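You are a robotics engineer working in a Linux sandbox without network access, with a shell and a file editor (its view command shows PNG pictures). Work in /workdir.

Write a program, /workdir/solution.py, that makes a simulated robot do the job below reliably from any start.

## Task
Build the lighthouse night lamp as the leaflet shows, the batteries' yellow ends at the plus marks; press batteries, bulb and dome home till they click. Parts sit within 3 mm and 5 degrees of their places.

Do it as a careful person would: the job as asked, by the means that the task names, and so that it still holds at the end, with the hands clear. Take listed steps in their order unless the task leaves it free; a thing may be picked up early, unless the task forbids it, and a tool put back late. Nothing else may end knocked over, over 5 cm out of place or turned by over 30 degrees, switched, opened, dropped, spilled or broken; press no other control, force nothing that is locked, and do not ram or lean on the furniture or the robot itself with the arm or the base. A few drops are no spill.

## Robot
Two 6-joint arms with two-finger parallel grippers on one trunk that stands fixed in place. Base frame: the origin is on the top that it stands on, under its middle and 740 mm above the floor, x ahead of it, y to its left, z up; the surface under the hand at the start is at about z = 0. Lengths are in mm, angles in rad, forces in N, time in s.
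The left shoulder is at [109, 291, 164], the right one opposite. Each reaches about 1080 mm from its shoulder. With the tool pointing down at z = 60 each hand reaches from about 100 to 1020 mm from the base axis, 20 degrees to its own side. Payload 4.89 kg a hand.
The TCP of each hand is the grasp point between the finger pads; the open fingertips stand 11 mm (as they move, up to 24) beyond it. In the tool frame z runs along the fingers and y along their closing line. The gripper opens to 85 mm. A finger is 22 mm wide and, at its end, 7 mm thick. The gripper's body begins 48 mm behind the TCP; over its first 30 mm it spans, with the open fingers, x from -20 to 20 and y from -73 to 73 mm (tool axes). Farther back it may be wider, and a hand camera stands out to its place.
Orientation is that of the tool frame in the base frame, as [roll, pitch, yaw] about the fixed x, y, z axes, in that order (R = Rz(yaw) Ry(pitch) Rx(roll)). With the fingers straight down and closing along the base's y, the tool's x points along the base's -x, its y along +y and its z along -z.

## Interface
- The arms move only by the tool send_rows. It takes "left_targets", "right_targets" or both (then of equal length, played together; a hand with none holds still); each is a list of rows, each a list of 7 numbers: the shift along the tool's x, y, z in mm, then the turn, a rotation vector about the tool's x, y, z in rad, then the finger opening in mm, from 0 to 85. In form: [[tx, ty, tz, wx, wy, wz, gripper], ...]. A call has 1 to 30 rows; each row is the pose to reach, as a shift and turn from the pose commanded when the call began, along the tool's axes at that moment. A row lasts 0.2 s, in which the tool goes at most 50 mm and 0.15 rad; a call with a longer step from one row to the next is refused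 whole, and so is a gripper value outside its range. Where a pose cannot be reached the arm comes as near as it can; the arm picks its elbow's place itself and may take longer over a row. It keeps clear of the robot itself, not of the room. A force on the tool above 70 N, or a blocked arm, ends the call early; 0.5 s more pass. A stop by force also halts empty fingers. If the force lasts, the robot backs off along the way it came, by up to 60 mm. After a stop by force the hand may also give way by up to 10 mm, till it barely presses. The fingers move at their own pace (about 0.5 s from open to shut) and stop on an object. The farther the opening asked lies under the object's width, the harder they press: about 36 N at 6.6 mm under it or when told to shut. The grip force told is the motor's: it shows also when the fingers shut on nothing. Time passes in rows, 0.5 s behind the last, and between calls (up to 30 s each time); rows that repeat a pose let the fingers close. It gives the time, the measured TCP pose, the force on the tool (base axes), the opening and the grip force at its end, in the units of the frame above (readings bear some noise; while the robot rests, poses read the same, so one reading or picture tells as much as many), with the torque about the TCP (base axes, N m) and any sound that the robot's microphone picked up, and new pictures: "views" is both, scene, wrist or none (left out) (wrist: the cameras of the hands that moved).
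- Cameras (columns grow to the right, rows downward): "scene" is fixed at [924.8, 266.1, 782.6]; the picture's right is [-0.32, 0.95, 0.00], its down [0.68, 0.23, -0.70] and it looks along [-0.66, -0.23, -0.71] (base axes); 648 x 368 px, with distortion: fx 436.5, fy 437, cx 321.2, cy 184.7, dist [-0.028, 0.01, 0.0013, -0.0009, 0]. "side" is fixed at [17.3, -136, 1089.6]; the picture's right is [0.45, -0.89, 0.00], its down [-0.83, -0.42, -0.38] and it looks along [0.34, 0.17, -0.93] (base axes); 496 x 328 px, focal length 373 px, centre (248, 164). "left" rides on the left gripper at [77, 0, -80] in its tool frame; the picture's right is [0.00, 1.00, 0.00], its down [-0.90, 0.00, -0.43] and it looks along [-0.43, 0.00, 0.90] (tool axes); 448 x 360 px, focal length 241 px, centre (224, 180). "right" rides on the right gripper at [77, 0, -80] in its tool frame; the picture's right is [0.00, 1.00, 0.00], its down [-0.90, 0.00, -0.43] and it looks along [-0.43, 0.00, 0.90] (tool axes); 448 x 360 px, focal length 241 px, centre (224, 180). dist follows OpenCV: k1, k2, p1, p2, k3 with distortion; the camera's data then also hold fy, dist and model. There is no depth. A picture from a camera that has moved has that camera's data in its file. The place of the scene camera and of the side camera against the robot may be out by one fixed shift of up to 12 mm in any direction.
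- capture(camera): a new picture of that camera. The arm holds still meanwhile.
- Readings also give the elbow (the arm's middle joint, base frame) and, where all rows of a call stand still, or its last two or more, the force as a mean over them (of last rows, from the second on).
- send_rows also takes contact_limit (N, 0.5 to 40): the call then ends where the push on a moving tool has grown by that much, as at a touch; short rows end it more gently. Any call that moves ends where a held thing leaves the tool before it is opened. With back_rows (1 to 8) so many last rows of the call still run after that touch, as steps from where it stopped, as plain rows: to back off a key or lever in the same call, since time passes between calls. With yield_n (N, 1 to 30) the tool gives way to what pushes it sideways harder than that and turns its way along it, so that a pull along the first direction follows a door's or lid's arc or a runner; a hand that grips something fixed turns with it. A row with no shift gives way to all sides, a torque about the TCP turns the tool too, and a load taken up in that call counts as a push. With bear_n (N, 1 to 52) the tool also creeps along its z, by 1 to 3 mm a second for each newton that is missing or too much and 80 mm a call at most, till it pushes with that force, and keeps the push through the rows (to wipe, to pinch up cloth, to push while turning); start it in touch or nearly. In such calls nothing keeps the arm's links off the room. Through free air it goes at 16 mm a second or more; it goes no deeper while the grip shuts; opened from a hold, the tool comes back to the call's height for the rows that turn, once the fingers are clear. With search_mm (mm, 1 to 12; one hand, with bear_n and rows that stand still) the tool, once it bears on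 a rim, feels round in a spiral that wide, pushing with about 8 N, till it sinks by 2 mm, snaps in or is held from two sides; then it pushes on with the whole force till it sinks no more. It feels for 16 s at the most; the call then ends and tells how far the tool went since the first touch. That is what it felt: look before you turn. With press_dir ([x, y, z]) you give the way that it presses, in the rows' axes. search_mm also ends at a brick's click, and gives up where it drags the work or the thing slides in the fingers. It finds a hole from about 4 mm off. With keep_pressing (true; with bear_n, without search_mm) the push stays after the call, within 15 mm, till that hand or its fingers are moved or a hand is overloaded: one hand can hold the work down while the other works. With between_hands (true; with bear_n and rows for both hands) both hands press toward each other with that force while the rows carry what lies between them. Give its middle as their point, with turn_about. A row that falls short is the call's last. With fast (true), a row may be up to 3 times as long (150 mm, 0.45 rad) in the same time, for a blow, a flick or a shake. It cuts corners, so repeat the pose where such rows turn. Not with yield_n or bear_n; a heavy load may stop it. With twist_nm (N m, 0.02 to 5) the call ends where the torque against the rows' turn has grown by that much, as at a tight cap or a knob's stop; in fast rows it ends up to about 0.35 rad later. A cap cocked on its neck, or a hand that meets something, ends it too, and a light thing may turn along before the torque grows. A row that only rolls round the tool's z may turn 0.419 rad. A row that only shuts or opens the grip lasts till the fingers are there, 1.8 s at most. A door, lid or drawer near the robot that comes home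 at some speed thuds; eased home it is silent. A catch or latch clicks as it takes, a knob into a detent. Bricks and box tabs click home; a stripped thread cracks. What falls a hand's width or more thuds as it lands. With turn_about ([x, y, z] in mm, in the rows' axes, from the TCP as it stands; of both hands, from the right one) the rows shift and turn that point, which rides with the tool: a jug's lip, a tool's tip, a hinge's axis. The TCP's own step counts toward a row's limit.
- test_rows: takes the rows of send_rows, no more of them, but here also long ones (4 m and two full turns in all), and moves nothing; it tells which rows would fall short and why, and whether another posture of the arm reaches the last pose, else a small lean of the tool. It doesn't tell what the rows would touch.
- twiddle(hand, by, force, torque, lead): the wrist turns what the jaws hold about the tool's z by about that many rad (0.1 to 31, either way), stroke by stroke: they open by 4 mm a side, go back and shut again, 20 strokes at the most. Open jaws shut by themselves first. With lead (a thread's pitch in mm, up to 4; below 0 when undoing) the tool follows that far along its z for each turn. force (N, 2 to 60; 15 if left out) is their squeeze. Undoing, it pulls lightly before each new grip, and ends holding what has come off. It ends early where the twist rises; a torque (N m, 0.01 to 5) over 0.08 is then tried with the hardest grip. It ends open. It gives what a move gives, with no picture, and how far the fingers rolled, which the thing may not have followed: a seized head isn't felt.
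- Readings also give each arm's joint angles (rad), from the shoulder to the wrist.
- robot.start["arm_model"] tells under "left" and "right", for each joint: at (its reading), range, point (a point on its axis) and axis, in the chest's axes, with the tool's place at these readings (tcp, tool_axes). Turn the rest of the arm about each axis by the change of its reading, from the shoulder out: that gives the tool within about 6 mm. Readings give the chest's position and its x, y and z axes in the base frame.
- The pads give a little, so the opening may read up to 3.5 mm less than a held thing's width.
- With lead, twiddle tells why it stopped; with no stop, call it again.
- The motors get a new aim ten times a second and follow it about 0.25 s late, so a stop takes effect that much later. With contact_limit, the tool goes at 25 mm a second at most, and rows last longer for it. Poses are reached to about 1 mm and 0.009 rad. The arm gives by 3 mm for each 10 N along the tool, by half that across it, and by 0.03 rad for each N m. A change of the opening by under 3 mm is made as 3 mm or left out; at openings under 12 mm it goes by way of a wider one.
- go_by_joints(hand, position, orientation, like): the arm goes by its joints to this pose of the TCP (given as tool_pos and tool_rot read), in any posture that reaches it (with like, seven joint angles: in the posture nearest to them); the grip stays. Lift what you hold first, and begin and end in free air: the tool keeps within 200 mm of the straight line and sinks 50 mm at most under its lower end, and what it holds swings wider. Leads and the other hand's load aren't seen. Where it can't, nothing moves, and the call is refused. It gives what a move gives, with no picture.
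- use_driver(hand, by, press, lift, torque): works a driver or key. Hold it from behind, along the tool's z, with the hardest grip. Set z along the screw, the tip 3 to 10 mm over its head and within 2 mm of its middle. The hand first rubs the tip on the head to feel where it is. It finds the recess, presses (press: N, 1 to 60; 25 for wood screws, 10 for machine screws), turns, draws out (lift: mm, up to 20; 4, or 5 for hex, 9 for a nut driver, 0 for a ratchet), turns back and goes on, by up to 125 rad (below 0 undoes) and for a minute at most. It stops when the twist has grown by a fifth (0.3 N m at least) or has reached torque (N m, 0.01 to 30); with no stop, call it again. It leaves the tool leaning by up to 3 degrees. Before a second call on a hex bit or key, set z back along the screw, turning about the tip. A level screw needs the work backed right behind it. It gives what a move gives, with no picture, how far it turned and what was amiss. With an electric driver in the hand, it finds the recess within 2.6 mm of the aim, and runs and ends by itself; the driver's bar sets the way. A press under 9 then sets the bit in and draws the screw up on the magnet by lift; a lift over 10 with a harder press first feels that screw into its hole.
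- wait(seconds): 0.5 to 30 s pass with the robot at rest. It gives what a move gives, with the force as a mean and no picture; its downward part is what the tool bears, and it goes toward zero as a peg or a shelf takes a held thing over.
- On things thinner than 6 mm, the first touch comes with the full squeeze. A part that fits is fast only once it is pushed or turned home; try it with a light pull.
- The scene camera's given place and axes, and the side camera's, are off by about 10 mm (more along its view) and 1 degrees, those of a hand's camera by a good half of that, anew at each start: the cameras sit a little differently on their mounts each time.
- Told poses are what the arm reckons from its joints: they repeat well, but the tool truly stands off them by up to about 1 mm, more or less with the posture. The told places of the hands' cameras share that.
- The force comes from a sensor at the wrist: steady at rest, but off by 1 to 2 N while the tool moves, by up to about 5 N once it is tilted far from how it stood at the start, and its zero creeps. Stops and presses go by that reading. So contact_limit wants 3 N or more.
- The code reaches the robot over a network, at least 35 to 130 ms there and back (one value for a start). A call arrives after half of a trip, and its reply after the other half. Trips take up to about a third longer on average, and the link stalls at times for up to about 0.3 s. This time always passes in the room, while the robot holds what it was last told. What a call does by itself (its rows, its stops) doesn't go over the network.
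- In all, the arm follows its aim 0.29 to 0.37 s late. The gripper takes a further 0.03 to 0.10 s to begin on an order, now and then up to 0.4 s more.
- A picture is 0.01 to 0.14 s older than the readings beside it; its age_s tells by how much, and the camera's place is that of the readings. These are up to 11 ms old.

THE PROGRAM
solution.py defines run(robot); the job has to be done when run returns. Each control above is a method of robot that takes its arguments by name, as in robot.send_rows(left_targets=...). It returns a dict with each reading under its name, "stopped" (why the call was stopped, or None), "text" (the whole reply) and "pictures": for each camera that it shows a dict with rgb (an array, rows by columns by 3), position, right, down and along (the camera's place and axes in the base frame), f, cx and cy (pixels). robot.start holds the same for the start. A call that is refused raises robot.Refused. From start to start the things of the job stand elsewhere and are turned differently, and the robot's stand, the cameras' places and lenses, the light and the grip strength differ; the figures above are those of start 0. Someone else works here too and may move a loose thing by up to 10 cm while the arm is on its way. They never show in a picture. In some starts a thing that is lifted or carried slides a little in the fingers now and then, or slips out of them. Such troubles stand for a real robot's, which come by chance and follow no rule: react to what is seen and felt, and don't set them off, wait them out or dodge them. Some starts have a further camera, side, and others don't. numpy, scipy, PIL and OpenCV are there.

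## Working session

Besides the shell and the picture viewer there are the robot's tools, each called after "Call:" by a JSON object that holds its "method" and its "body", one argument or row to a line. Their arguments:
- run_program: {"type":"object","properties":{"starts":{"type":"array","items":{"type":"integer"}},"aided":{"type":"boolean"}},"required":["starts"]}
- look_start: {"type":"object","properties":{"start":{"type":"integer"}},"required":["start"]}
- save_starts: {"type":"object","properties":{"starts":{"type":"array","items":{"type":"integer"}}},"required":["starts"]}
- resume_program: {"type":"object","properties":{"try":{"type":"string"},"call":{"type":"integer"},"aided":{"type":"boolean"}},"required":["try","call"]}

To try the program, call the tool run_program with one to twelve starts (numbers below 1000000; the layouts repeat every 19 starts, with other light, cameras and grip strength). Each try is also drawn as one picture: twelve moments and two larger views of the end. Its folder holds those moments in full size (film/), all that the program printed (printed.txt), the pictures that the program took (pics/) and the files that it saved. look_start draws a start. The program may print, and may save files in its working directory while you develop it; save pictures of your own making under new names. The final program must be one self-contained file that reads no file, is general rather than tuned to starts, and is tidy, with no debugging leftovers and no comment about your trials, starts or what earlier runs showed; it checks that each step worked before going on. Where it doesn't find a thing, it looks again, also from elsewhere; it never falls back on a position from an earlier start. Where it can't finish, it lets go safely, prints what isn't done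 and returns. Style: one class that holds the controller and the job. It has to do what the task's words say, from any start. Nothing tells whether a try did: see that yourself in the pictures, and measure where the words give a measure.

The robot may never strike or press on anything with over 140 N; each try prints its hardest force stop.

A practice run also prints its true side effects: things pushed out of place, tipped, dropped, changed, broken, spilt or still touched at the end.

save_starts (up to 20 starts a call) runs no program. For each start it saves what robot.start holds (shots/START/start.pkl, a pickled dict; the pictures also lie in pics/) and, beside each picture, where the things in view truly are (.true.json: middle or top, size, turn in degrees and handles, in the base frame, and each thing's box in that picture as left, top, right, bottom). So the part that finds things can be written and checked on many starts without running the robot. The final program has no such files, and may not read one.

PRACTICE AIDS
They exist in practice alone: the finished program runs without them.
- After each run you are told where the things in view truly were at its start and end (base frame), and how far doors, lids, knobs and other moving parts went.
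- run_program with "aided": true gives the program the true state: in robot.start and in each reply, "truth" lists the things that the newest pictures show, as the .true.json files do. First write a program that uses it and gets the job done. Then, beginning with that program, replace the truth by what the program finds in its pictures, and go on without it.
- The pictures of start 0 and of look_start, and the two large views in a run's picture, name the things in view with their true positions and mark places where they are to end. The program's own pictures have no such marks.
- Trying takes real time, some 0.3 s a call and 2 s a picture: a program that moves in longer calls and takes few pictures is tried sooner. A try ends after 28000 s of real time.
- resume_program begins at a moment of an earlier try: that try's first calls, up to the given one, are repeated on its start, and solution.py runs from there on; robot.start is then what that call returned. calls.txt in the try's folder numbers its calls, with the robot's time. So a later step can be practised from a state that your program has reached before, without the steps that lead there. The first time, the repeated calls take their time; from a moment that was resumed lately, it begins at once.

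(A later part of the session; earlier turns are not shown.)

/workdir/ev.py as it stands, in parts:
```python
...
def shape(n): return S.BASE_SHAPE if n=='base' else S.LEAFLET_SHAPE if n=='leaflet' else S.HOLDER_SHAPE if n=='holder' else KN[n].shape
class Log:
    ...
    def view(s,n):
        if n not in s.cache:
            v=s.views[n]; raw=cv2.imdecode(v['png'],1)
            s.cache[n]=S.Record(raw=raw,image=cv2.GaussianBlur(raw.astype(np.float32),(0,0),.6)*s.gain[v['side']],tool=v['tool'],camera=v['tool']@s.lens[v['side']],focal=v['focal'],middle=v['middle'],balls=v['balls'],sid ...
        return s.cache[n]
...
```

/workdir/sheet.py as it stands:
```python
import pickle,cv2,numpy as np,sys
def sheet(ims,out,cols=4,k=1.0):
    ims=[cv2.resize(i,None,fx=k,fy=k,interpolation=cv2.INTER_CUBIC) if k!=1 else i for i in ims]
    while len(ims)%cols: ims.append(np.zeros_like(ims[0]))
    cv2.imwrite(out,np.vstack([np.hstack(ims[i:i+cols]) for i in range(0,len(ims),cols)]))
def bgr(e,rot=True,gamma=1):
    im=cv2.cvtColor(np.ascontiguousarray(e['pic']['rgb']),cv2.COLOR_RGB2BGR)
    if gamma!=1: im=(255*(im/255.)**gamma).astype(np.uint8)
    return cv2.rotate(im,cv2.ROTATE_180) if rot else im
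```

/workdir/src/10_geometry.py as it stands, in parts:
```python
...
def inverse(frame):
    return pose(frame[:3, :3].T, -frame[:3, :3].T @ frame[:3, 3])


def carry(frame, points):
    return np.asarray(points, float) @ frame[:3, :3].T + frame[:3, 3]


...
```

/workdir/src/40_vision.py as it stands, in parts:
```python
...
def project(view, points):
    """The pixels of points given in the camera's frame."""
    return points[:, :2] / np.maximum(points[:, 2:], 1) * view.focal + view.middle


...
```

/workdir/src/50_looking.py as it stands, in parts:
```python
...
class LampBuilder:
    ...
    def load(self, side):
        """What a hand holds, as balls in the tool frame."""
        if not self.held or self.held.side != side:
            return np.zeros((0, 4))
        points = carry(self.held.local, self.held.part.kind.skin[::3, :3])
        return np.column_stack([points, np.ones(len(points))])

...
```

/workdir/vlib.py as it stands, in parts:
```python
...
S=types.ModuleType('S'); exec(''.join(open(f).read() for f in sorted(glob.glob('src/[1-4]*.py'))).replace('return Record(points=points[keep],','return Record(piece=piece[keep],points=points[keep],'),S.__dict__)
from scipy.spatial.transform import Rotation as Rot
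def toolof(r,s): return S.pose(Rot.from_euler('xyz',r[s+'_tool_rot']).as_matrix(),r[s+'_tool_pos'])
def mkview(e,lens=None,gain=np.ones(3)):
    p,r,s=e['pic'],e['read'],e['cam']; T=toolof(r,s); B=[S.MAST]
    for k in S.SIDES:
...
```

```bash
cd /workdir; for r in runs/014_* runs/015_* runs/016_*; do echo == $r; sed -n '/PLACED tube/,/PLACED dome/p' $r/dev.txt | grep -E "PLACED|pressed|tips|felt" | sed -E 's/ +/ /g' | cut -c1-130 | tail -9; done 2>/dev/null | head -150
```

```text
== runs/014_start19
922s v115 PLACED tube T[350.0, 84.0, 177.0] err[-0. -0.1 -0. ] tilt 0 yaw -116.0
966s v120 felt 1.82 [-0.8, -0.1, 1.2] stopped in row 15 []
968s v120 pressed 12 [351.6 88.4 217. ] [-2.6, 1.0, 11.3] 38.8 []
970s v120 pressed 22 [351.5 88.6 216.7] [-3.7, 1.3, 20.9] 38.8 []
== runs/014_start20
== runs/014_start21
== runs/014_start30
1118s v127 PLACED tube T[349.0, 86.0, 177.0] err[ 0.2 -0.1 0. ] tilt 180 yaw 177.0
1172s v132 felt -0.06 [-0.1, -0.1, 0.9] stopped in row 17 []
1174s v132 pressed 12 [349.8 85.6 214.2] [-1.6, -0.9, 12.7] 38.7 []
1176s v132 pressed 22 [349.9 85.5 214.1] [-1.2, -0.6, 22.0] 38.7 []
== runs/014_start33
== runs/014_start35
1296s v142 PLACED tube T[351.0, 85.0, 177.0] err[-0.3 -0.4 0. ] tilt 0 yaw -120.0
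1346s v147 felt 1.41 [-1.2, 1.0, 0.9] stopped in row 15 []
1348s v147 pressed 12 [347.1 82. 216.3] [-2.5, 2.2, 11.6] 38.8 []
1350s v147 pressed 22 [347.1 82. 215.3] [-2.0, 2.0, 20.2] 38.8 ['heard: snap']
== runs/015_start38
1148s v138 PLACED tube T[349.0, 84.0, 177.0] err[0.1 0.1 0. ] tilt 0 yaw -130.0
1202s v143 felt 1.45 [0.5, 0.7, 0.0] stopped in row 15 []
1204s v143 pressed 12 [350.8 88.6 216.4] [-1.5, 2.2, 11.2] 38.9 []
1206s v143 pressed 22 [350.8 88.5 216.1] [-2.2, 3.2, 21.3] 38.9 []
1227s v145 tips touch [0.2 0.4 0.9] [0.2, 0.5, 0.9]
1229s v145 pressed 20 [349.5 84.4 243.6] [-1.4, 1.6, 18.6] 0.0 []
1231s v145 pressed 32 [350.3 84. 242.7] [-1.5, 2.0, 33.5] 0.0 ['heard: snap']
1244s v147 PLACED dome T[350.0, 84.0, 204.0] err[0.3 0.4 0.2] tilt 0 yaw 108.0
== runs/015_start39
== runs/015_start42
1073s v138 PLACED tube T[349.0, -14.0, 177.0] err[ 1. -0.5 0. ] tilt 0 yaw 29.0
1130s v143 felt 1.69 [-1.2, -0.1, 1.3] stopped in row 14 []
1132s v143 pressed 12 [351.8 -10.2 216.5] [-1.8, 1.1, 10.1] 38.8 []
1134s v143 pressed 22 [351.8 -10.2 216.3] [-1.3, 2.0, 21.2] 38.8 []
1158s v145 tips touch [ 0.4 -0.3 0.3] [0.5, -0.6, 2.8]
1160s v145 pressed 20 [350.1 -16. 244. ] [-0.7, 2.5, 20.2] 0.0 []
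1162s v145 pressed 32 [350.6 -16.5 243. ] [-0.9, 2.4, 31.0] 0.0 ['heard: snap']
1175s v147 PLACED dome T[350.0, -15.0, 204.0] err[ 0.6 -0.5 0.2] tilt 0 yaw -126.0
== runs/015_start49
== runs/016_start41
== runs/016_start43
1149s v145 PLACED tube T[349.0, 85.0, 177.0] err[-0.1 -0. 0. ] tilt 0 yaw 66.0
1187s v149 felt 0.92 [-0.8, -0.1, 0.3] stopped in row 11 []
1222s v154 felt 0.4 [-1.3, -0.4, 0.7] stopped in row 16 []
1223s v154 pressed 12 [349.6 83.4 216.1] [-0.4, 0.3, 11.7] 38.8 []
1225s v154 pressed 22 [349.7 83.4 215.5] [-2.0, 2.3, 20.4] 38.8 []
1246s v156 tips touch [ 0.6 -0.3 1.1] [-0.8, -0.4, 2.2]
1248s v156 pressed 20 [348.9 83.4 244.7] [-0.9, 0.8, 18.8] 0.0 []
1250s v156 pressed 32 [349.5 83. 243.5] [-2.3, 1.8, 31.4] 0.0 ['heard: snap']
1262s v158 PLACED dome T[349.0, 84.0, 204.0] err[ 0.4 -0.4 0.2] tilt 0 yaw 5.0
== runs/016_start45
1012s v124 PLACED tube T[350.0, -15.0, 177.0] err[ 0.6 -0.8 -0. ] tilt 0 yaw 123.0
1057s v128 felt 0.27 [0.1, -0.1, -0.4] stopped in row 11 []
1103s v132 felt 0.99 [0.1, 0.2, 1.1] stopped in row 12 []
1141s v137 felt 0.7 [-0.6, 0.2, 0.9] stopped in row 16 []
1143s v137 pressed 12 [351.1 -15. 216.1] [-1.7, -1.2, 11.3] 38.4 []
1145s v137 pressed 22 [351.3 -15. 215.4] [-2.7, 0.7, 22.2] 38.4 ['heard: snap']
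1156s v139 PLACED dome T[351.0, -15.0, 204.0] err[-0.5 -0. 0.2] tilt 0 yaw -52.0
== runs/016_start48
1152s v137 felt 4.52 [0.5, 0.0, 0.4] stopped in row 7 ( []
1157s v137 felt 4.12 [0.1, -0.1, 1.0] stopped in row 9 ( []
1164s v137 felt 4.52 [-0.1, 0.2, 0.9] stopped in row 7 ( []
1168s v137 felt 4.22 [-0.3, 0.0, 1.5] stopped in row 9 ( []
1175s v137 felt 4.72 [0.1, -0.2, 2.7] stopped in row 8 ( []
1184s v138 felt 0.73 [0.2, 0.1, 1.7] stopped in row 13 []
1186s v138 pressed 12 [352.5 -10.8 219.9] [-1.8, -0.1, 11.5] 38.4 []
1188s v138 pressed 22 [353.1 -11. 218.8] [-2.0, 0.0, 22.3] 38.4 ['heard: snap']
1201s v140 PLACED dome T[350.0, -16.0, 204.0] err[-0.9 0.1 0.2] tilt 0 yaw 34.0
== runs/016_start53
979s v129 PLACED tube T[348.0, 85.0, 177.0] err[ 0.1 -0.2 0. ] tilt 0 yaw -106.0
1028s v134 felt 1.37 [0.4, 0.3, 1.3] stopped in row 15 []
1029s v134 pressed 12 [345.3 88.4 220.4] [0.7, 0.8, 12.4] 38.4 []
1031s v134 pressed 22 [345.7 88.3 219. ] [-1.0, 1.4, 21.8] 38.4 ['heard: snap']
1042s v136 PLACED dome T[348.0, 85.0, 204.0] err[ 0.9 -0.1 0.2] tilt 0 yaw 162.0
== runs/016_start56
1052s v143 PLACED tube T[349.0, -16.0, 177.0] err[-1. -0.3 0. ] tilt 0 yaw 160.0
1096s v147 felt 1.03 [0.2, 0.4, -0.4] stopped in row 12 []
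1133s v152 felt 0.43 [0.2, -0.1, 0.1] stopped in row 16 []
1134s v152 pressed 12 [349.5 -16.7 215.7] [-0.2, 0.2, 13.4] 38.9 []
1136s v152 pressed 22 [349.9 -16.9 214.5] [-0.6, 1.5, 19.8] 38.9 ['heard: snap']
1147s v154 PLACED dome T[349.0, -16.0, 204.0] err[ 0.2 -1.1 0.2] tilt 0 yaw -77.0
== runs/016_start58
1025s v129 PLACED tube T[349.0, 83.0, 177.0] err[ 0.1 -0. -0. ] tilt 0 yaw -116.0
1069s v133 felt 1.21 [-1.9, 1.1, 1.3] stopped in row 11 []
1101s v137 felt 0.83 [-0.5, 0.9, 0.7] stopped in row 11 []
1141s v142 felt 1.27 [-1.1, 0.4, 1.4] stopped in row 15 []
1142s v142 pressed 12 [350.2 83. 215.6] [-3.0, 1.8, 13.0] 38.7 []
1144s v142 pressed 22 [350.5 82.8 214.7] [-3.6, 3.0, 22.8] 38.7 ['heard: snap']
1155s v144 PLACED dome T[350.0, 83.0, 204.0] err[ 1. -0.3 0.2] tilt 0 yaw -1.0
== runs/016_start68
1658s v210 felt -0.19 [-0.3, -0.8, 0.7] stopped in row 17 []
1660s v210 pressed 12 [350.9 81.9 214.9] [-1.6, -1.2, 9.7] 38.6 []
1662s v210 pressed 22 [350.8 81.5 214.7] [-1.4, 0.0, 21.6] 38.6 []
1681s v212 tips touch [ 0. -0. 0.3] [-0.2, -0.7, 1.3]
1683s v212 pressed 20 [351.1 81.9 243.3] [-1.3, -1.0, 19.5] 0.0 []
1685s v212 pressed 32 [351.4 81.8 243. ] [-1.7, -1.0, 31.0] 0.0 []
1687s v212 pressed 43 [352.1 81.2 242.9] [-2.8, 0.1, 42.7] 0.0 []
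1689s v212 pressed 52 [352.4 80.8 242.8] [-3.2, 1.1, 52.7] 0.0 []
1733s v218 felt 0.63 [-0.6, -0.8, 0.1] stopped in row 12 []
```

```bash
cd /workdir; ls shots | head -50; python3 - <<'E'
import json,glob
for s in sorted(glob.glob('shots/*'),key=lambda s:int(s.split('/')[1])):
    fs=glob.glob(s+'/**/*scene*.true.json',recursive=True)
    if not fs: print(s,'none'); continue
    d=json.load(open(fs[0]))
    ts=d if isinstance(d,list) else d.get('things',d)
    for t in ts:
        if t['name']=='lantern tube': print(s,t)
E
```

```text
0
1
10
11
12
13
14
15
16
17
18
2
3
4
5
6
7
8
9
shots/0 {'name': 'lantern tube', 'centre': [87.0, 281.0, 16.0], 'size': [33.0, 33.0, 32.0], 'yaw': -94.0, 'tilt': 0, 'foot_top_z': [0.0, 32.0], 'box': [429, 170, 444, 188]}
shots/1 {'name': 'lantern tube', 'centre': [235.0, 310.0, 25.0], 'size': [33.0, 33.0, 32.0], 'yaw': -90.0, 'tilt': 0, 'foot_top_z': [9.0, 41.0], 'box': [399, 212, 411, 227]}
shots/2 {'name': 'lantern tube', 'centre': [114.0, 269.0, 16.0], 'size': [33.0, 33.0, 32.0], 'yaw': -50.0, 'tilt': 0, 'foot_top_z': [0.0, 32.0], 'box': [383, 270, 395, 283]}
shots/3 {'name': 'lantern tube', 'centre': [235.0, 260.0, 25.0], 'size': [33.0, 33.0, 32.0], 'yaw': -90.0, 'tilt': 0, 'foot_top_z': [9.0, 41.0], 'box': [451, 220, 469, 243]}
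shots/4 {'name': 'lantern tube', 'centre': [121.0, 187.0, 16.0], 'size': [33.0, 33.0, 32.0], 'yaw': 66.0, 'tilt': 0, 'foot_top_z': [0.0, 32.0], 'box': [401, 175, 412, 190]}
shots/5 {'name': 'lantern tube', 'centre': [204.0, 424.0, 21.0], 'size': [33.0, 33.0, 32.0], 'yaw': 86.0, 'tilt': 20, 'foot_top_z': [-1.0, 42.0]}
shots/6 {'name': 'lantern tube', 'centre': [90.0, 282.0, 16.0], 'size': [33.0, 33.0, 32.0], 'yaw': -42.0, 'tilt': 0, 'foot_top_z': [0.0, 32.0], 'box': [437, 205, 448, 219]}
shots/7 {'name': 'lantern tube', 'centre': [83.0, 280.0, 16.0], 'size': [33.0, 33.0, 32.0], 'yaw': 157.0, 'tilt': 0, 'foot_top_z': [0.0, 32.0], 'box': [506, 187, 525, 209]}
shots/8 {'name': 'lantern tube', 'centre': [74.0, 207.0, 16.0], 'size': [33.0, 33.0, 32.0], 'yaw': 132.0, 'tilt': 0, 'foot_top_z': [0.0, 32.0], 'box': [452, 255, 476, 282]}
shots/9 {'name': 'lantern tube', 'centre': [218.0, 302.0, 25.0], 'size': [33.0, 33.0, 32.0], 'yaw': 17.0, 'tilt': 0, 'foot_top_z': [9.0, 41.0], 'box': [506, 211, 525, 229]}
shots/10 {'name': 'lantern tube', 'centre': [84.0, 185.0, 16.0], 'size': [33.0, 33.0, 32.0], 'yaw': 45.0, 'tilt': 0, 'foot_top_z': [0.0, 32.0], 'box': [366, 107, 377, 122]}
shots/11 {'name': 'lantern tube', 'centre': [166.0, 392.0, 16.0], 'size': [33.0, 33.0, 32.0], 'yaw': 88.0, 'tilt': 90, 'foot_top_z': [-2.0, 35.0], 'box': [433, 141, 450, 159]}
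shots/12 {'name': 'lantern tube', 'centre': [203.0, 423.0, 21.0], 'size': [33.0, 33.0, 32.0], 'yaw': 49.0, 'tilt': 20, 'foot_top_z': [-2.0, 44.0], 'box': [362, 36, 374, 50]}
shots/13 {'name': 'lantern tube', 'centre': [152.0, 306.0, 16.0], 'size': [33.0, 33.0, 32.0], 'yaw': -51.0, 'tilt': 0, 'foot_top_z': [0.0, 32.0], 'box': [335, 137, 347, 152]}
shots/14 {'name': 'lantern tube', 'centre': [235.0, 310.0, 25.0], 'size': [33.0, 33.0, 32.0], 'yaw': -90.0, 'tilt': 0, 'foot_top_z': [9.0, 41.0], 'box': [331, 86, 343, 102]}
shots/15 {'name': 'lantern tube', 'centre': [235.0, 310.0, 25.0], 'size': [33.0, 33.0, 32.0], 'yaw': -90.0, 'tilt': 0, 'foot_top_z': [9.0, 41.0], 'box': [341, 296, 354, 312]}
shots/16 {'name': 'lantern tube', 'centre': [117.0, 283.0, 16.0], 'size': [33.0, 33.0, 32.0], 'yaw': -92.0, 'tilt': 0, 'foot_top_z': [0.0, 32.0], 'box': [428, 196, 445, 215]}
shots/17 {'name': 'lantern tube', 'centre': [96.0, 214.0, 16.0], 'size': [33.0, 33.0, 32.0], 'yaw': -83.0, 'tilt': 0, 'foot_top_z': [0.0, 32.0], 'box': [213, 100, 226, 115]}
shots/18 {'name': 'lantern tube', 'centre': [98.0, 228.0, 16.0], 'size': [33.0, 33.0, 32.0], 'yaw': -163.0, 'tilt': 0, 'foot_top_z': [0.0, 32.0], 'box': [484, 194, 501, 214]}
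```

```bash
cd /workdir; ls runs/*/log.pkl; grep -n "tube" runs/014_start30/dev.txt | sed -E 's/ +/ /g' | cut -c1-200 | head -40; cat vlib.py | head -60
```

```text
runs/003_start0/log.pkl
runs/004_start0/log.pkl
runs/005_start0/log.pkl
runs/007_start1/log.pkl
runs/008_start1/log.pkl
runs/009_start11/log.pkl
runs/009_start2/log.pkl
runs/010_start1/log.pkl
runs/010_start10/log.pkl
runs/010_start12/log.pkl
runs/010_start16/log.pkl
runs/010_start18/log.pkl
runs/010_start3/log.pkl
runs/010_start4/log.pkl
runs/010_start5/log.pkl
runs/010_start6/log.pkl
runs/010_start7/log.pkl
runs/012_start13/log.pkl
runs/012_start2/log.pkl
runs/014_start19/log.pkl
runs/014_start21/log.pkl
runs/014_start30/log.pkl
runs/014_start33/log.pkl
runs/014_start35/log.pkl
runs/015_start38/log.pkl
runs/015_start42/log.pkl
runs/016_start41/log.pkl
runs/016_start43/log.pkl
runs/016_start45/log.pkl
runs/016_start48/log.pkl
runs/016_start53/log.pkl
runs/016_start56/log.pkl
runs/016_start58/log.pkl
14:81s v13 found tube sc 0.71 sh 2.0 rest - [165.7 391.6 16.4] d [0. 0. 0.] tilt 91.0 yaw 175.8 T[166.0, 392.0, 16.0] err[-0.4 -0.4 0.4] tilt 90 yaw 88.0
205:911s v107 refit tube sc 0.64 sh 2.0 rest 1 [165.7 391.6 16.6] d [-0.3 -0. 0. ] tilt 90.0 yaw -2.1 T[166.0, 392.0, 16.0] err[-0.2 -0.4 0.6] tilt 90 yaw 88.0
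206:911s v107 plan tube stage [300. 300. 9.] right cost 4.88 w 33/43 skew 0 lean 45/45 [10.2 0. 33.2]
207:916s v108 last tube sc 0.67 sh 4.0 rest - [165.8 391.5 16.6] d [ 0. -0.1 0. ] tilt 90.0 yaw 177.8 T[166.0, 392.0, 16.0] err[-0.2 -0.5 0.6] tilt 90 yaw 88.0
209:924s v110 refit tube sc 0.71 sh 2.0 rest 1 [165.8 391.8 16.6] d [ 0. 0.3 -0. ] tilt 90.0 yaw 177.4 T[166.0, 392.0, 16.0] err[-0.3 -0.2 0.6] tilt 90 yaw 88.0
210:924s v110 plan tube stage [300. 300. 9.] right cost 4.82 w 33/43 skew 0 lean 45/45 [11.3 -0. 34.3]
211:932s v111 last tube sc 0.71 sh 4.0 rest - [166. 391.6 16.6] d [ 0.2 -0.2 0. ] tilt 90.0 yaw 177.6 T[166.0, 392.0, 16.0] err[ 0. -0.4 0.6] tilt 90 yaw 88.0
213:946s v113 refit tube sc 0.72 sh 2.0 rest 1 [166. 391.6 16.6] d [ 0. -0.1 0. ] tilt 90.0 yaw -2.3 T[166.0, 392.0, 16.0] err[ 0. -0.5 0.6] tilt 90 yaw 88.0
214:946s v113 plan tube stage [300. 300. 9.] left cost 5.22 w 33/43 skew 0 lean 45/45 [11.3 -0. 34.3]
215:963s v114 last tube sc 0.69 sh 4.0 rest - [165.8 391.7 16.6] d [-0.1 0.2 0. ] tilt 90.0 yaw 177.7 T[166.0, 392.0, 16.0] err[-0.1 -0.3 0.6] tilt 90 yaw 88.0
217:991s v116 refit tube sc 0.71 sh 2.0 rest 1 [165.8 391.5 16.6] d [ 0. -0.2 -0. ] tilt 90.0 yaw -2.3 T[166.0, 392.0, 16.0] err[-0.1 -0.5 0.6] tilt 90 yaw 88.0
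218:991s v116 plan tube stage [300. 300. 9.] left cost 5.25 w 33/43 skew 0 lean 45/45 [11.3 0. 34.3]
219:1010s v117 last tube sc 0.69 sh 4.0 rest - [165.8 391.7 16.6] d [-0. 0.1 0. ] tilt 90.0 yaw 177.8 T[166.0, 392.0, 16.0] err[-0.1 -0.3 0.6] tilt 90 yaw 88.0
221:1040s v119 refit tube sc 0.63 sh 2.0 rest 1 [165.9 391.9 16.6] d [ 0.1 0.2 -0. ] tilt 90.0 yaw -2.3 T[166.0, 392.0, 16.0] err[-0.1 -0.1 0.6] tilt 90 yaw 88.0
222:1040s v119 plan tube stage [300. 300. 9.] right cost 7.44 w 33/43 skew 0 lean 61/30 [13. 3.5 35.4]
223:1051s v120 last tube sc 0.65 sh 4.0 rest - [166. 391.3 16.6] d [ 0.1 -0.6 -0. ] tilt 90.0 yaw 177.6 T[166.0, 392.0, 16.0] err[ 0.1 -0.7 0.6] tilt 90 yaw 88.0
227:1086s v123 refit tube sc 0.76 sh 2.0 rest 0 [300.5 300. 25. ] d [ 0.5 0.2 -0.4] tilt 0.0 yaw -1.8 T[300.0, 300.0, 25.0] err[ 0.5 -0. 0. ] tilt 180 yaw -171.0
228:1086s v123 plan tube direct right cost 0.39 w 33/43 skew 0 lean 0/0 [ 0. 0. 35.]
229:1092s v124 last tube sc 0.75 sh 4.0 rest - [300.5 300.2 25. ] d [-0.1 0.2 0. ] tilt 0.0 yaw -2.1 T[300.0, 300.0, 25.0] err[0.5 0.2 0. ] tilt 180 yaw -171.0
237:1118s v127 built tube sc 0.85 sh 0.9 rest - [349.4 86. 176.8] d [0.2 0.1 0.1] tilt 0.3 yaw -90.0 T[349.0, 86.0, 177.0] err[ 0.4 0. -0.1] tilt 180 yaw 177.0
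238:1118s v127 PLACED tube T[349.0, 86.0, 177.0] err[ 0.2 -0.1 0. ] tilt 180 yaw 177.0
import pickle,glob,json,numpy as np,cv2
from sheet import sheet
import types
S=types.ModuleType('S'); exec(''.join(open(f).read() for f in sorted(glob.glob('src/[1-4]*.py'))).replace('return Record(points=points[keep],','return Record(piece=piece[keep],points=points[keep],'),S.__dict__)
from scipy.spatial.transform import Rotation as Rot
def toolof(r,s): return S.pose(Rot.from_euler('xyz',r[s+'_tool_rot']).as_matrix(),r[s+'_tool_pos'])
def mkview(e,lens=None,gain=np.ones(3)):
    p,r,s=e['pic'],e['read'],e['cam']; T=toolof(r,s); B=[S.MAST]
    for k in S.SIDES:
        q=np.delete(r[k+'_joint angles'],2); B.append(np.column_stack([S.arm_at(k,q)[1][0],S.ARM_RADII])[:(len(S.ARM_RADII) if k!=s else 35)])
        c=S.SHOULDER*S.MIRROR[k]; B.append(S.beads((c[0],c[1],10),(c[0],c[1],170),7,70))
    h=S.hand_balls(r[s+'_gripper_width']); h=h[h[:,0]<30]; h=h[h[:,2]>-110]
    B.append(np.column_stack([S.carry(T,h[:,:3]),h[:,3]+1.2]))
    return S.Record(image=cv2.GaussianBlur(p['rgb'].astype(np.float32),(0,0),.6)*np.float32(gain),raw=p['rgb'],tool=T,camera=T@(S.LENS if lens is None else lens),focal=p['f'],middle=np.array([p['cx']-.5,p['cy']-.5]),balls=np.vstack(B),side=s,name=e['name'],fields={},carried=[])
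def draw(shape,frame,v,others=(),size=400,margin=1.35,gamma=.8,label=None):
    c=S.carry(S.inverse(v.camera)@frame,shape.middle); m=S.project(v,c[None])[0]; r=min(shape.radius*v.focal/c[2]*margin,230); k=size/2/r
    A=np.array([[-k,0,size/2+k*m[0]],[0,-k,size/2+k*m[1]]])
    im=cv2.warpAffine(np.ascontiguousarray((255*(v.raw[...,::-1]/255.)**gamma).astype(np.uint8)),A,(size,size),flags=cv2.INTER_CUBIC)
    e=S.outline(shape,frame,v,others)
    if e:
        S.match(e,2)
        for p,o,me in zip(e.places,e.offsets,e.merits):
            q=A@np.r_[p,1]; cv2.circle(im,(int(q[0]*16),int(q[1]*16)),20,(0,255,0) if me*np.exp(-.5*(o/.9)**2)>.5 else (255,0,255),-1,cv2.LINE_AA,4)
        cv2.putText(im,f'{S.support(e):.2f} {e.share:.2f} {label or ""}',(3,14),0,.5,(0,0,0),2); cv2.putText(im,f'{S.support(e):.2f} {e.share:.2f} {label or ""}',(3,14),0,.5,(255,255,255))
    return im
def truth(s):
    seen={}
    for f in sorted(glob.glob(f'shots/{s%19}/pics/*.true.json')):
        for t in json.load(open(f))['things']: seen[(t['name'],tuple(t['centre']))]=t
    return list(seen.values())
from scipy.optimize import least_squares
def refit(make,P,inst,reach=2.5,fixed=(),sig=3):
    """inst: list of (frame,views,others); one update of the shape parameters"""
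    sh=make(P); E=[]
    for F,V,O in inst:
        for v in V:
            e=S.outline(sh,F,v,O)
            if e: S.match(e,reach); E.append((S.inverse(v.camera)@F,e))
    keys=[k for k in P if k not in fixed]; x0=np.array([P[k] for k in keys],float)
    def res(x):
        s=make({**P,**dict(zip(keys,x))}); out=[]
        for L,e in E:
            p=S.project(e.view,S.carry(L,s.points)); sg=np.where(sh.hollow[e.piece],-1,1)[:,None]; n=e.normals*sg
            h=np.maximum.reduceat(n@p.T,[a for a,b in s.spans],axis=1)[np.arange(len(n)),e.piece]
            out.append(h-(n*e.goals).sum(1))
        return np.concatenate(out)
    w0=np.concatenate([e.merits*e.weights for _,e in E]); r=res(x0)
    J=np.column_stack([(res(x0+.1*d)-res(x0-.1*d))/.2 for d in np.eye(len(x0))]); dx=np.zeros(len(x0))
    for _ in range(8):
        w=w0/(1+((r+J@dx)/(.3*reach))**2)**2; H=J.T@(J*w[:,None])+np.eye(len(x0))*sig; dx=-np.linalg.solve(H,J.T@(w*r))
    return {**P,**dict(zip(keys,x0+dx))}
def show(P): print(' '.join(f'{k}={v:.2f}' for k,v in P.items()))
RUNS=sorted(glob.glob('runs/009_*')+glob.glob('runs/010_*'))
```

```bash
cd /workdir; cat > tz.py <<'E'
from ev import *
import sys
def crop(L,e,n,size=380):
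    v=L.view(n); sh=shape(e['kind'])
    c=S.carry(S.inverse(v.camera)@e['frame'],sh.middle); m=S.project(v,c[None])[0]; r=sh.radius*v.focal/c[2]*1.15; k=size/2/r
    A=np.array([[-k,0,size/2+k*m[0]],[0,-k,size/2+k*m[1]]])
    im=cv2.warpAffine(np.ascontiguousarray(v.raw[...,::-1]),A,(size,size),flags=cv2.INTER_CUBIC).astype(np.float32)
    lo,hi=np.percentile(im,1),np.percentile(im,99.5)
    im=np.clip((im-lo)/(hi-lo)*255,0,255).astype(np.uint8)
    cv2.putText(im,f'{L.d[-7:]} v{n} {e["what"]}',(3,14),0,.5,(0,0,255),1)
    return im
ims=[]
for a in sys.argv[1:]:
    d,*ns=a.split(':'); L=Log(d)
    for n in map(int,ns):
        es=[e for e in L.events if n in e['views'] and e['kind']=='tube']
        if es: ims.append(crop(L,es[0],n))
sheet(ims,'v/a.png',4)
E
grep -n "tube" runs/016_start58/dev.txt | cut -c1-60;  python3 tz.py 014_start30:106:107:108:111:114:120:121:122:123:124:125:126 
```

```text
13:77s v13 found tube sc 0.80 sh 3.0 rest - [234.8 310.1  24
225:988s v124 refit tube sc 0.72 sh 2.0 rest 0 [234.9 309.9 
226:988s v124 plan tube direct right cost 0.38 w 33/43 skew 
227:993s v125 last tube sc 0.75 sh 4.0 rest - [235.  309.9  
235:1025s v129 built tube sc 0.74 sh 1.9 rest - [349.1  83. 
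236:1025s v129 PLACED tube T[349.0, 83.0, 177.0] err[ 0.1 -0
```

View /workdir/v/a.png

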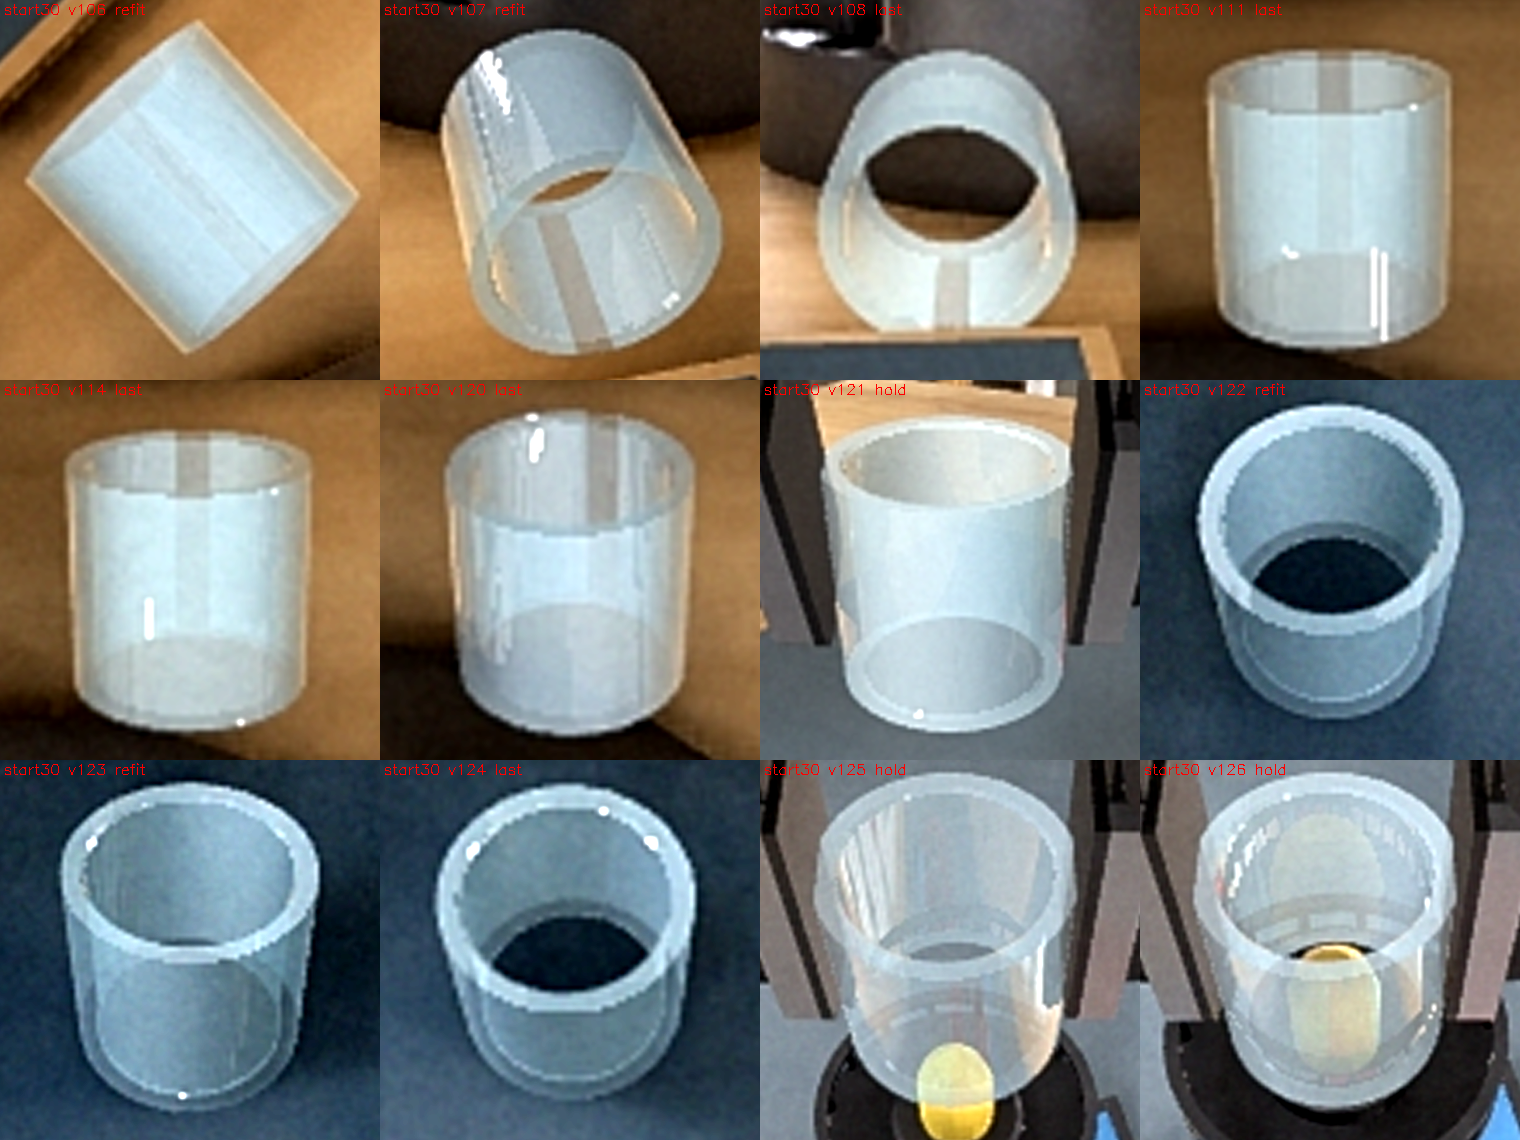

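```bash
cd /workdir; python3 tz.py 016_start58:123:124:125:126 014_start30:122:123:124:125; grep -n "tube" runs/016_start43/dev.txt runs/016_start45/dev.txt runs/016_start56/dev.txt| sed -E 's/ +/ /g' | cut -c1-200
```

```text
runs/016_start43/dev.txt:14:79s v13 found tube sc 0.71 sh 3.0 rest - [204.8 424.6 19.3] d [0. 0. 0.] tilt 19.4 yaw 1.1 T[204.0, 424.0, 21.0] err[ 0.8 0.6 -1.7] tilt 20 yaw 86.0
runs/016_start43/dev.txt:238:1072s v136 refit tube sc 0.83 sh 2.0 rest None [203.8 424.4 21. ] d [0.3 0.2 0.4] tilt 19.5 yaw 3.8 T[204.0, 424.0, 21.0] err[-0.2 0.4 0. ] tilt 20 yaw 86.0
runs/016_start43/dev.txt:239:1072s v136 plan tube stage [330. 360. 9.] right cost 2.45 w 33/43 skew 0 lean 16/30 [ 5.2 3. 29.4]
runs/016_start43/dev.txt:240:1078s v137 last tube sc 0.83 sh 4.0 rest - [203.7 424.3 20.8] d [-0.1 -0.1 -0.2] tilt 19.4 yaw -85.5 T[204.0, 424.0, 21.0] err[-0.3 0.3 -0.1] tilt 20 yaw 86.0
runs/016_start43/dev.txt:244:1110s v140 refit tube sc 0.79 sh 2.0 rest 0 [329.4 360.6 25. ] d [-0. 0.4 -0.3] tilt 0.0 yaw 0.9 T[329.0, 360.0, 25.0] err[0.4 0.6 0. ] tilt 0 yaw 82.0
runs/016_start43/dev.txt:245:1110s v140 plan tube direct right cost 0.39 w 33/43 skew 0 lean 0/0 [ 0. 0. 35.]
runs/016_start43/dev.txt:246:1116s v141 last tube sc 0.81 sh 4.0 rest - [329.3 360.6 25. ] d [-0.1 0. 0. ] tilt 0.0 yaw 1.0 T[329.0, 360.0, 25.0] err[0.3 0.6 0. ] tilt 0 yaw 82.0
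runs/016_start43/dev.txt:254:1149s v145 built tube sc 0.72 sh 1.9 rest - [348.9 85. 177.2] d [-0.1 0.5 0.5] tilt 0.2 yaw -90.4 T[349.0, 85.0, 177.0] err[-0.1 -0. 0.3] tilt 0 yaw 66.0
runs/016_start43/dev.txt:255:1149s v145 PLACED tube T[349.0, 85.0, 177.0] err[-0.1 -0. 0. ] tilt 0 yaw 66.0
runs/016_start45/dev.txt:14:80s v13 found tube sc 0.76 sh 0.9 rest - [ 82.5 280.6 16.2] d [0. 0. 0.] tilt 0.3 yaw 1.0 T[83.0, 280.0, 16.0] err[-0.5 0.6 0.3] tilt 0 yaw 157.0
runs/016_start45/dev.txt:213:963s v119 refit tube sc 0.64 sh 2.0 rest 0 [ 83.1 280. 16. ] d [-0.5 -0.1 0. ] tilt 0.0 yaw 3.4 T[83.0, 280.0, 16.0] err[ 0.1 -0. 0. ] tilt 0 yaw 157.0
runs/016_start45/dev.txt:214:963s v119 plan tube direct right cost 1.17 w 33/43 skew 0 lean 0/0 [-3.3 -5.6 36.5]
runs/016_start45/dev.txt:215:976s v120 last tube sc 0.64 sh 4.0 rest - [ 83.3 279.8 16. ] d [ 0.1 -0.2 0. ] tilt 0.0 yaw 3.6 T[83.0, 280.0, 16.0] err[ 0.3 -0.2 0. ] tilt 0 yaw 157.0
runs/016_start45/dev.txt:223:1012s v124 built tube sc 0.62 sh 1.9 rest - [350.6 -15.8 176.9] d [-0.6 -0.1 0.5] tilt 0.5 yaw -89.8 T[350.0, -15.0, 177.0] err[ 0.6 -0.8 -0. ] tilt 0 yaw 123.0
runs/016_start45/dev.txt:224:1012s v124 PLACED tube T[350.0, -15.0, 177.0] err[ 0.6 -0.8 -0. ] tilt 0 yaw 123.0
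runs/016_start56/dev.txt:14:75s v13 found tube sc 0.66 sh 3.0 rest - [ 98.3 227.2 16.3] d [0. 0. 0.] tilt 0.5 yaw -0.9 T[98.0, 228.0, 16.0] err[ 0.3 -0.8 0.3] tilt 0 yaw -163.0
runs/016_start56/dev.txt:228:988s v134 refit tube sc 0.69 sh 2.0 rest None [ 97.7 227. 15. ] d [-0.8 -0.4 -0.9] tilt 0.3 yaw -11.1 T[98.0, 228.0, 16.0] err[-0.3 -1. -0.9] tilt 0 yaw -163.0
runs/016_start56/dev.txt:229:988s v134 plan tube stage [134. 200. 0.] right cost 0.11 w 33/43 skew 0 lean 0/0 [ 0. 0. 31.]
runs/016_start56/dev.txt:230:995s v135 last tube sc 0.65 sh 4.0 rest - [ 97.7 226.9 15. ] d [-0. -0. -0.] tilt 0.0 yaw -11.2 T[98.0, 228.0, 16.0] err[-0.3 -1.1 -0.9] tilt 0 yaw -163.0
runs/016_start56/dev.txt:234:1020s v138 refit tube sc 0.59 sh 2.0 rest 0 [134.9 198.7 15.9] d [ 0.7 -0.8 -5.4] tilt 0.0 yaw -18.4 T[135.0, 200.0, 16.0] err[-0.1 -1.3 -0. ] tilt 0 yaw -175.0
runs/016_start56/dev.txt:235:1020s v138 plan tube direct right cost 0.38 w 33/43 skew 0 lean 0/0 [ 0. 0. 35.]
runs/016_start56/dev.txt:236:1025s v139 last tube sc 0.62 sh 4.0 rest - [134.7 198.8 15.9] d [-0.2 0.1 -0. ] tilt 0.0 yaw -19.2 T[135.0, 200.0, 16.0] err[-0.3 -1.2 -0. ] tilt 0 yaw -175.0
runs/016_start56/dev.txt:244:1052s v143 built tube sc 0.78 sh 1.9 rest - [348. -16.3 176.9] d [ 0.3 -0.1 0.4] tilt 0.1 yaw -89.7 T[349.0, -16.0, 177.0] err[-1. -0.3 -0. ] tilt 0 yaw 160.0
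runs/016_start56/dev.txt:245:1052s v143 PLACED tube T[349.0, -16.0, 177.0] err[-1. -0.3 0. ] tilt 0 yaw 160.0
```

View /workdir/v/a.png

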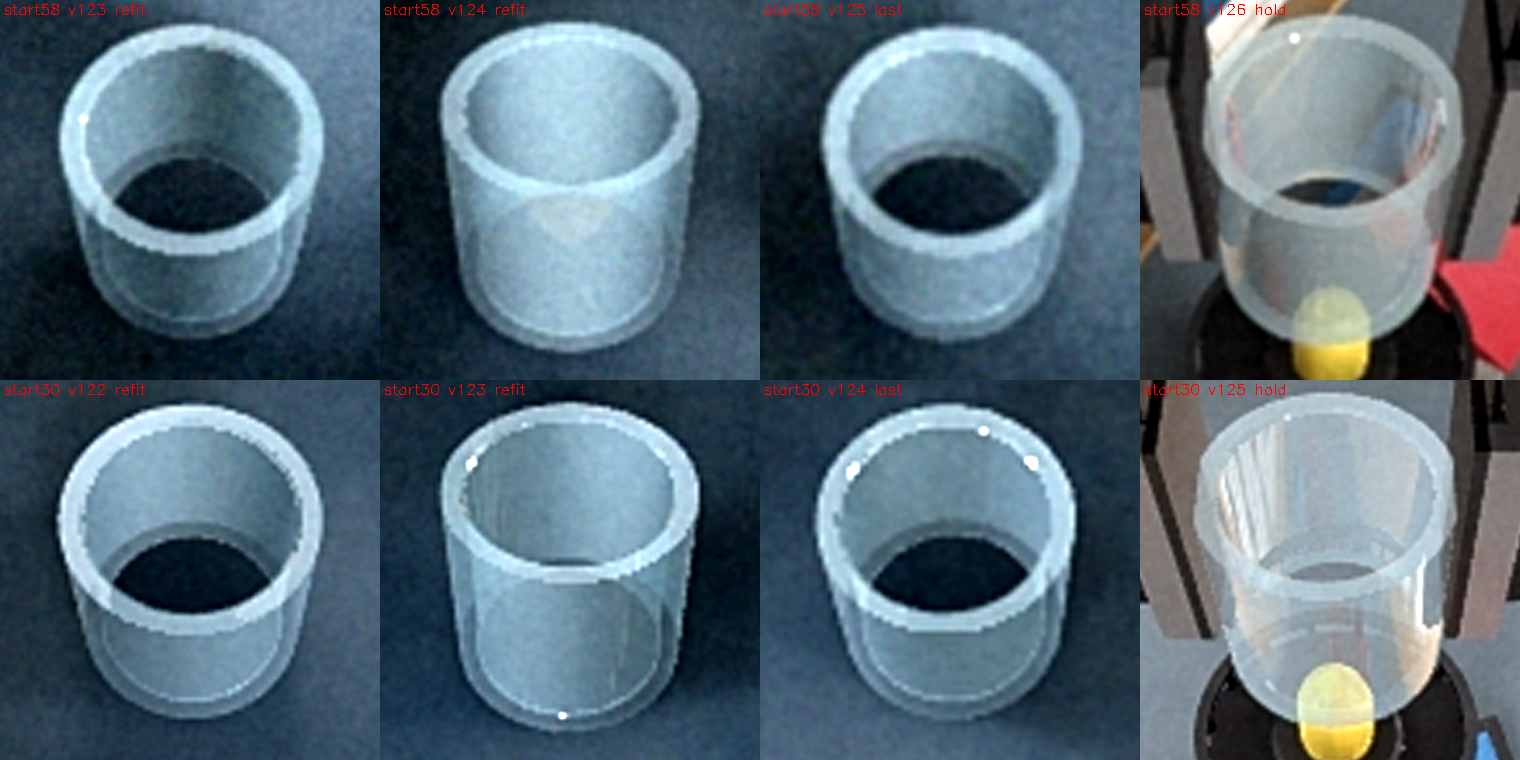

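```bash
cd /workdir; for r in runs/015_start38 runs/015_start42 runs/016_*; do echo == $r $(grep holder $r/dev.txt | head -1 | sed -E 's/ +/ /g'| cut -d']' -f2); grep -E "PLACED (.*ring|gallery|bulb|tube|dome)" $r/dev.txt | sed -E 's/.*T\[([0-9]+)\.0, (-?[0-9]+)\.0, .*err\[ *(\S+) +(\S+) .*/(\1 \2 e \3 \4)/' | tr '\n' ' '; echo; grep centred $r/dev.txt | sed -E 's/.*centred (\[[^]]*\]).*/\1/' | tr '\n' ' '; echo; done
```

```text
== runs/015_start38 [334.9 19.2 9.
(349 83 e 0.2 0.2) (350 83 e -0.7 0.2) (349 83 e 0.1 -0.3) (348 84 e 0.3 -0.5) (348 84 e -0.1 -0.3) (349 85 e 0.1 -1.1) (349 84 e 0.1 0.1) (350 84 e 0.3 0.4) 

== runs/015_start42 [335.4 -80.6 9.
(349 -16 e 0.3 -0.) (349 -16 e 0. 0.3) (349 -15 e 0.1 -0.9) (349 -15 e 0. 0.6) (349 -15 e -0.1 0.1) (350 -15 e 0.1 -0.3) (349 -14 e 1. -0.5) (350 -15 e 0.6 -0.5) 

== runs/016_start41 [335.6 -29.7 9.


== runs/016_start43 [334.9 20.1 9.
(349 84 e 0. -0.5) (348 84 e 0.2 0.2) (348 84 e 0.4 -0.5) (349 84 e -0.3 -0.3) (349 84 e 0.3 -0.5) (349 84 e -0.2 0.) (349 85 e -0.1 -0.) (349 84 e 0.4 -0.4) 
[ 0.5 -1.   0. ] 
== runs/016_start45 [335.2 -80.6 9.
(349 -17 e 0.3 0.7) (349 -17 e 0.2 0.4) (349 -17 e -0.1 0.1) (349 -17 e 0.2 0.6) (350 -17 e -0. 0.7) (350 -15 e 0.4 -1.) (350 -15 e 0.6 -0.8) (351 -15 e -0.5 -0.) 

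== runs/016_start48 [334.7 -79.9 9.
(349 -17 e 0.3 0.3) (349 -16 e -0.1 -0.) (349 -16 e 0.1 0.4) (348 -16 e 0.1 -0.4) (349 -17 e 0. 0.4) (350 -16 e -1.4 -0.2) (349 -16 e 0.5 -0.) (350 -16 e -0.9 0.1) 
[ 0.6 -0.8  0. ] [-0.6 -0.5  0. ] 
== runs/016_start53 [335. 20.2 9.
(349 84 e 0.5 -0.5) (349 84 e 0.1 -0.1) (349 84 e 0.3 0.3) (348 84 e 0.8 0.1) (348 84 e 1.1 0.3) (348 84 e -0.9 0.6) (348 85 e 0.1 -0.2) (348 85 e 0.9 -0.1) 
[ 0.2 -1.1  0. ] [ 0.5 -0.6  0. ] 
== runs/016_start56 [334.2 -80.4 9.
(349 -17 e 0.6 -0.3) (349 -16 e -0.1 -0.9) (350 -16 e -0.4 -0.7) (349 -16 e -0. 0.1) (348 -16 e -0.4 -0.2) (348 -16 e -0.6 -0.6) (349 -16 e -1. -0.3) (349 -16 e 0.2 -1.1) 
[ 1.3 -0.6  0. ] [ 1.4 -0.9  0. ] [ 0.7 -0.5  0. ] [ 1.4 -0.3  0. ] [0.8 0.4 0. ] 
== runs/016_start58 [334.7 19.9 9.
(349 84 e 0. 0.) (349 84 e 0.2 0.) (349 84 e -0.1 0.5) (349 85 e -0.4 -0.2) (349 83 e 0.1 0.4) (349 83 e -1.1 0.3) (349 83 e 0.1 -0.) (350 83 e 1. -0.3) 
[-0.2  0.9  0. ] 
== runs/016_start68 [334. 19.1 9.
(349 84 e -0.6 -0.6) (349 84 e -0.3 -0.3) (350 84 e -0.9 -0.5) (349 84 e -0.3 -0.8) (349 83 e -0.3 -0.5) (349 84 e -0.6 -0.9) (349 84 e -0.8 -0.4) 
[1.6 0.2 0. ] [1.  0.4 0. ] [ 0.6 -0.6  0. ] 
```

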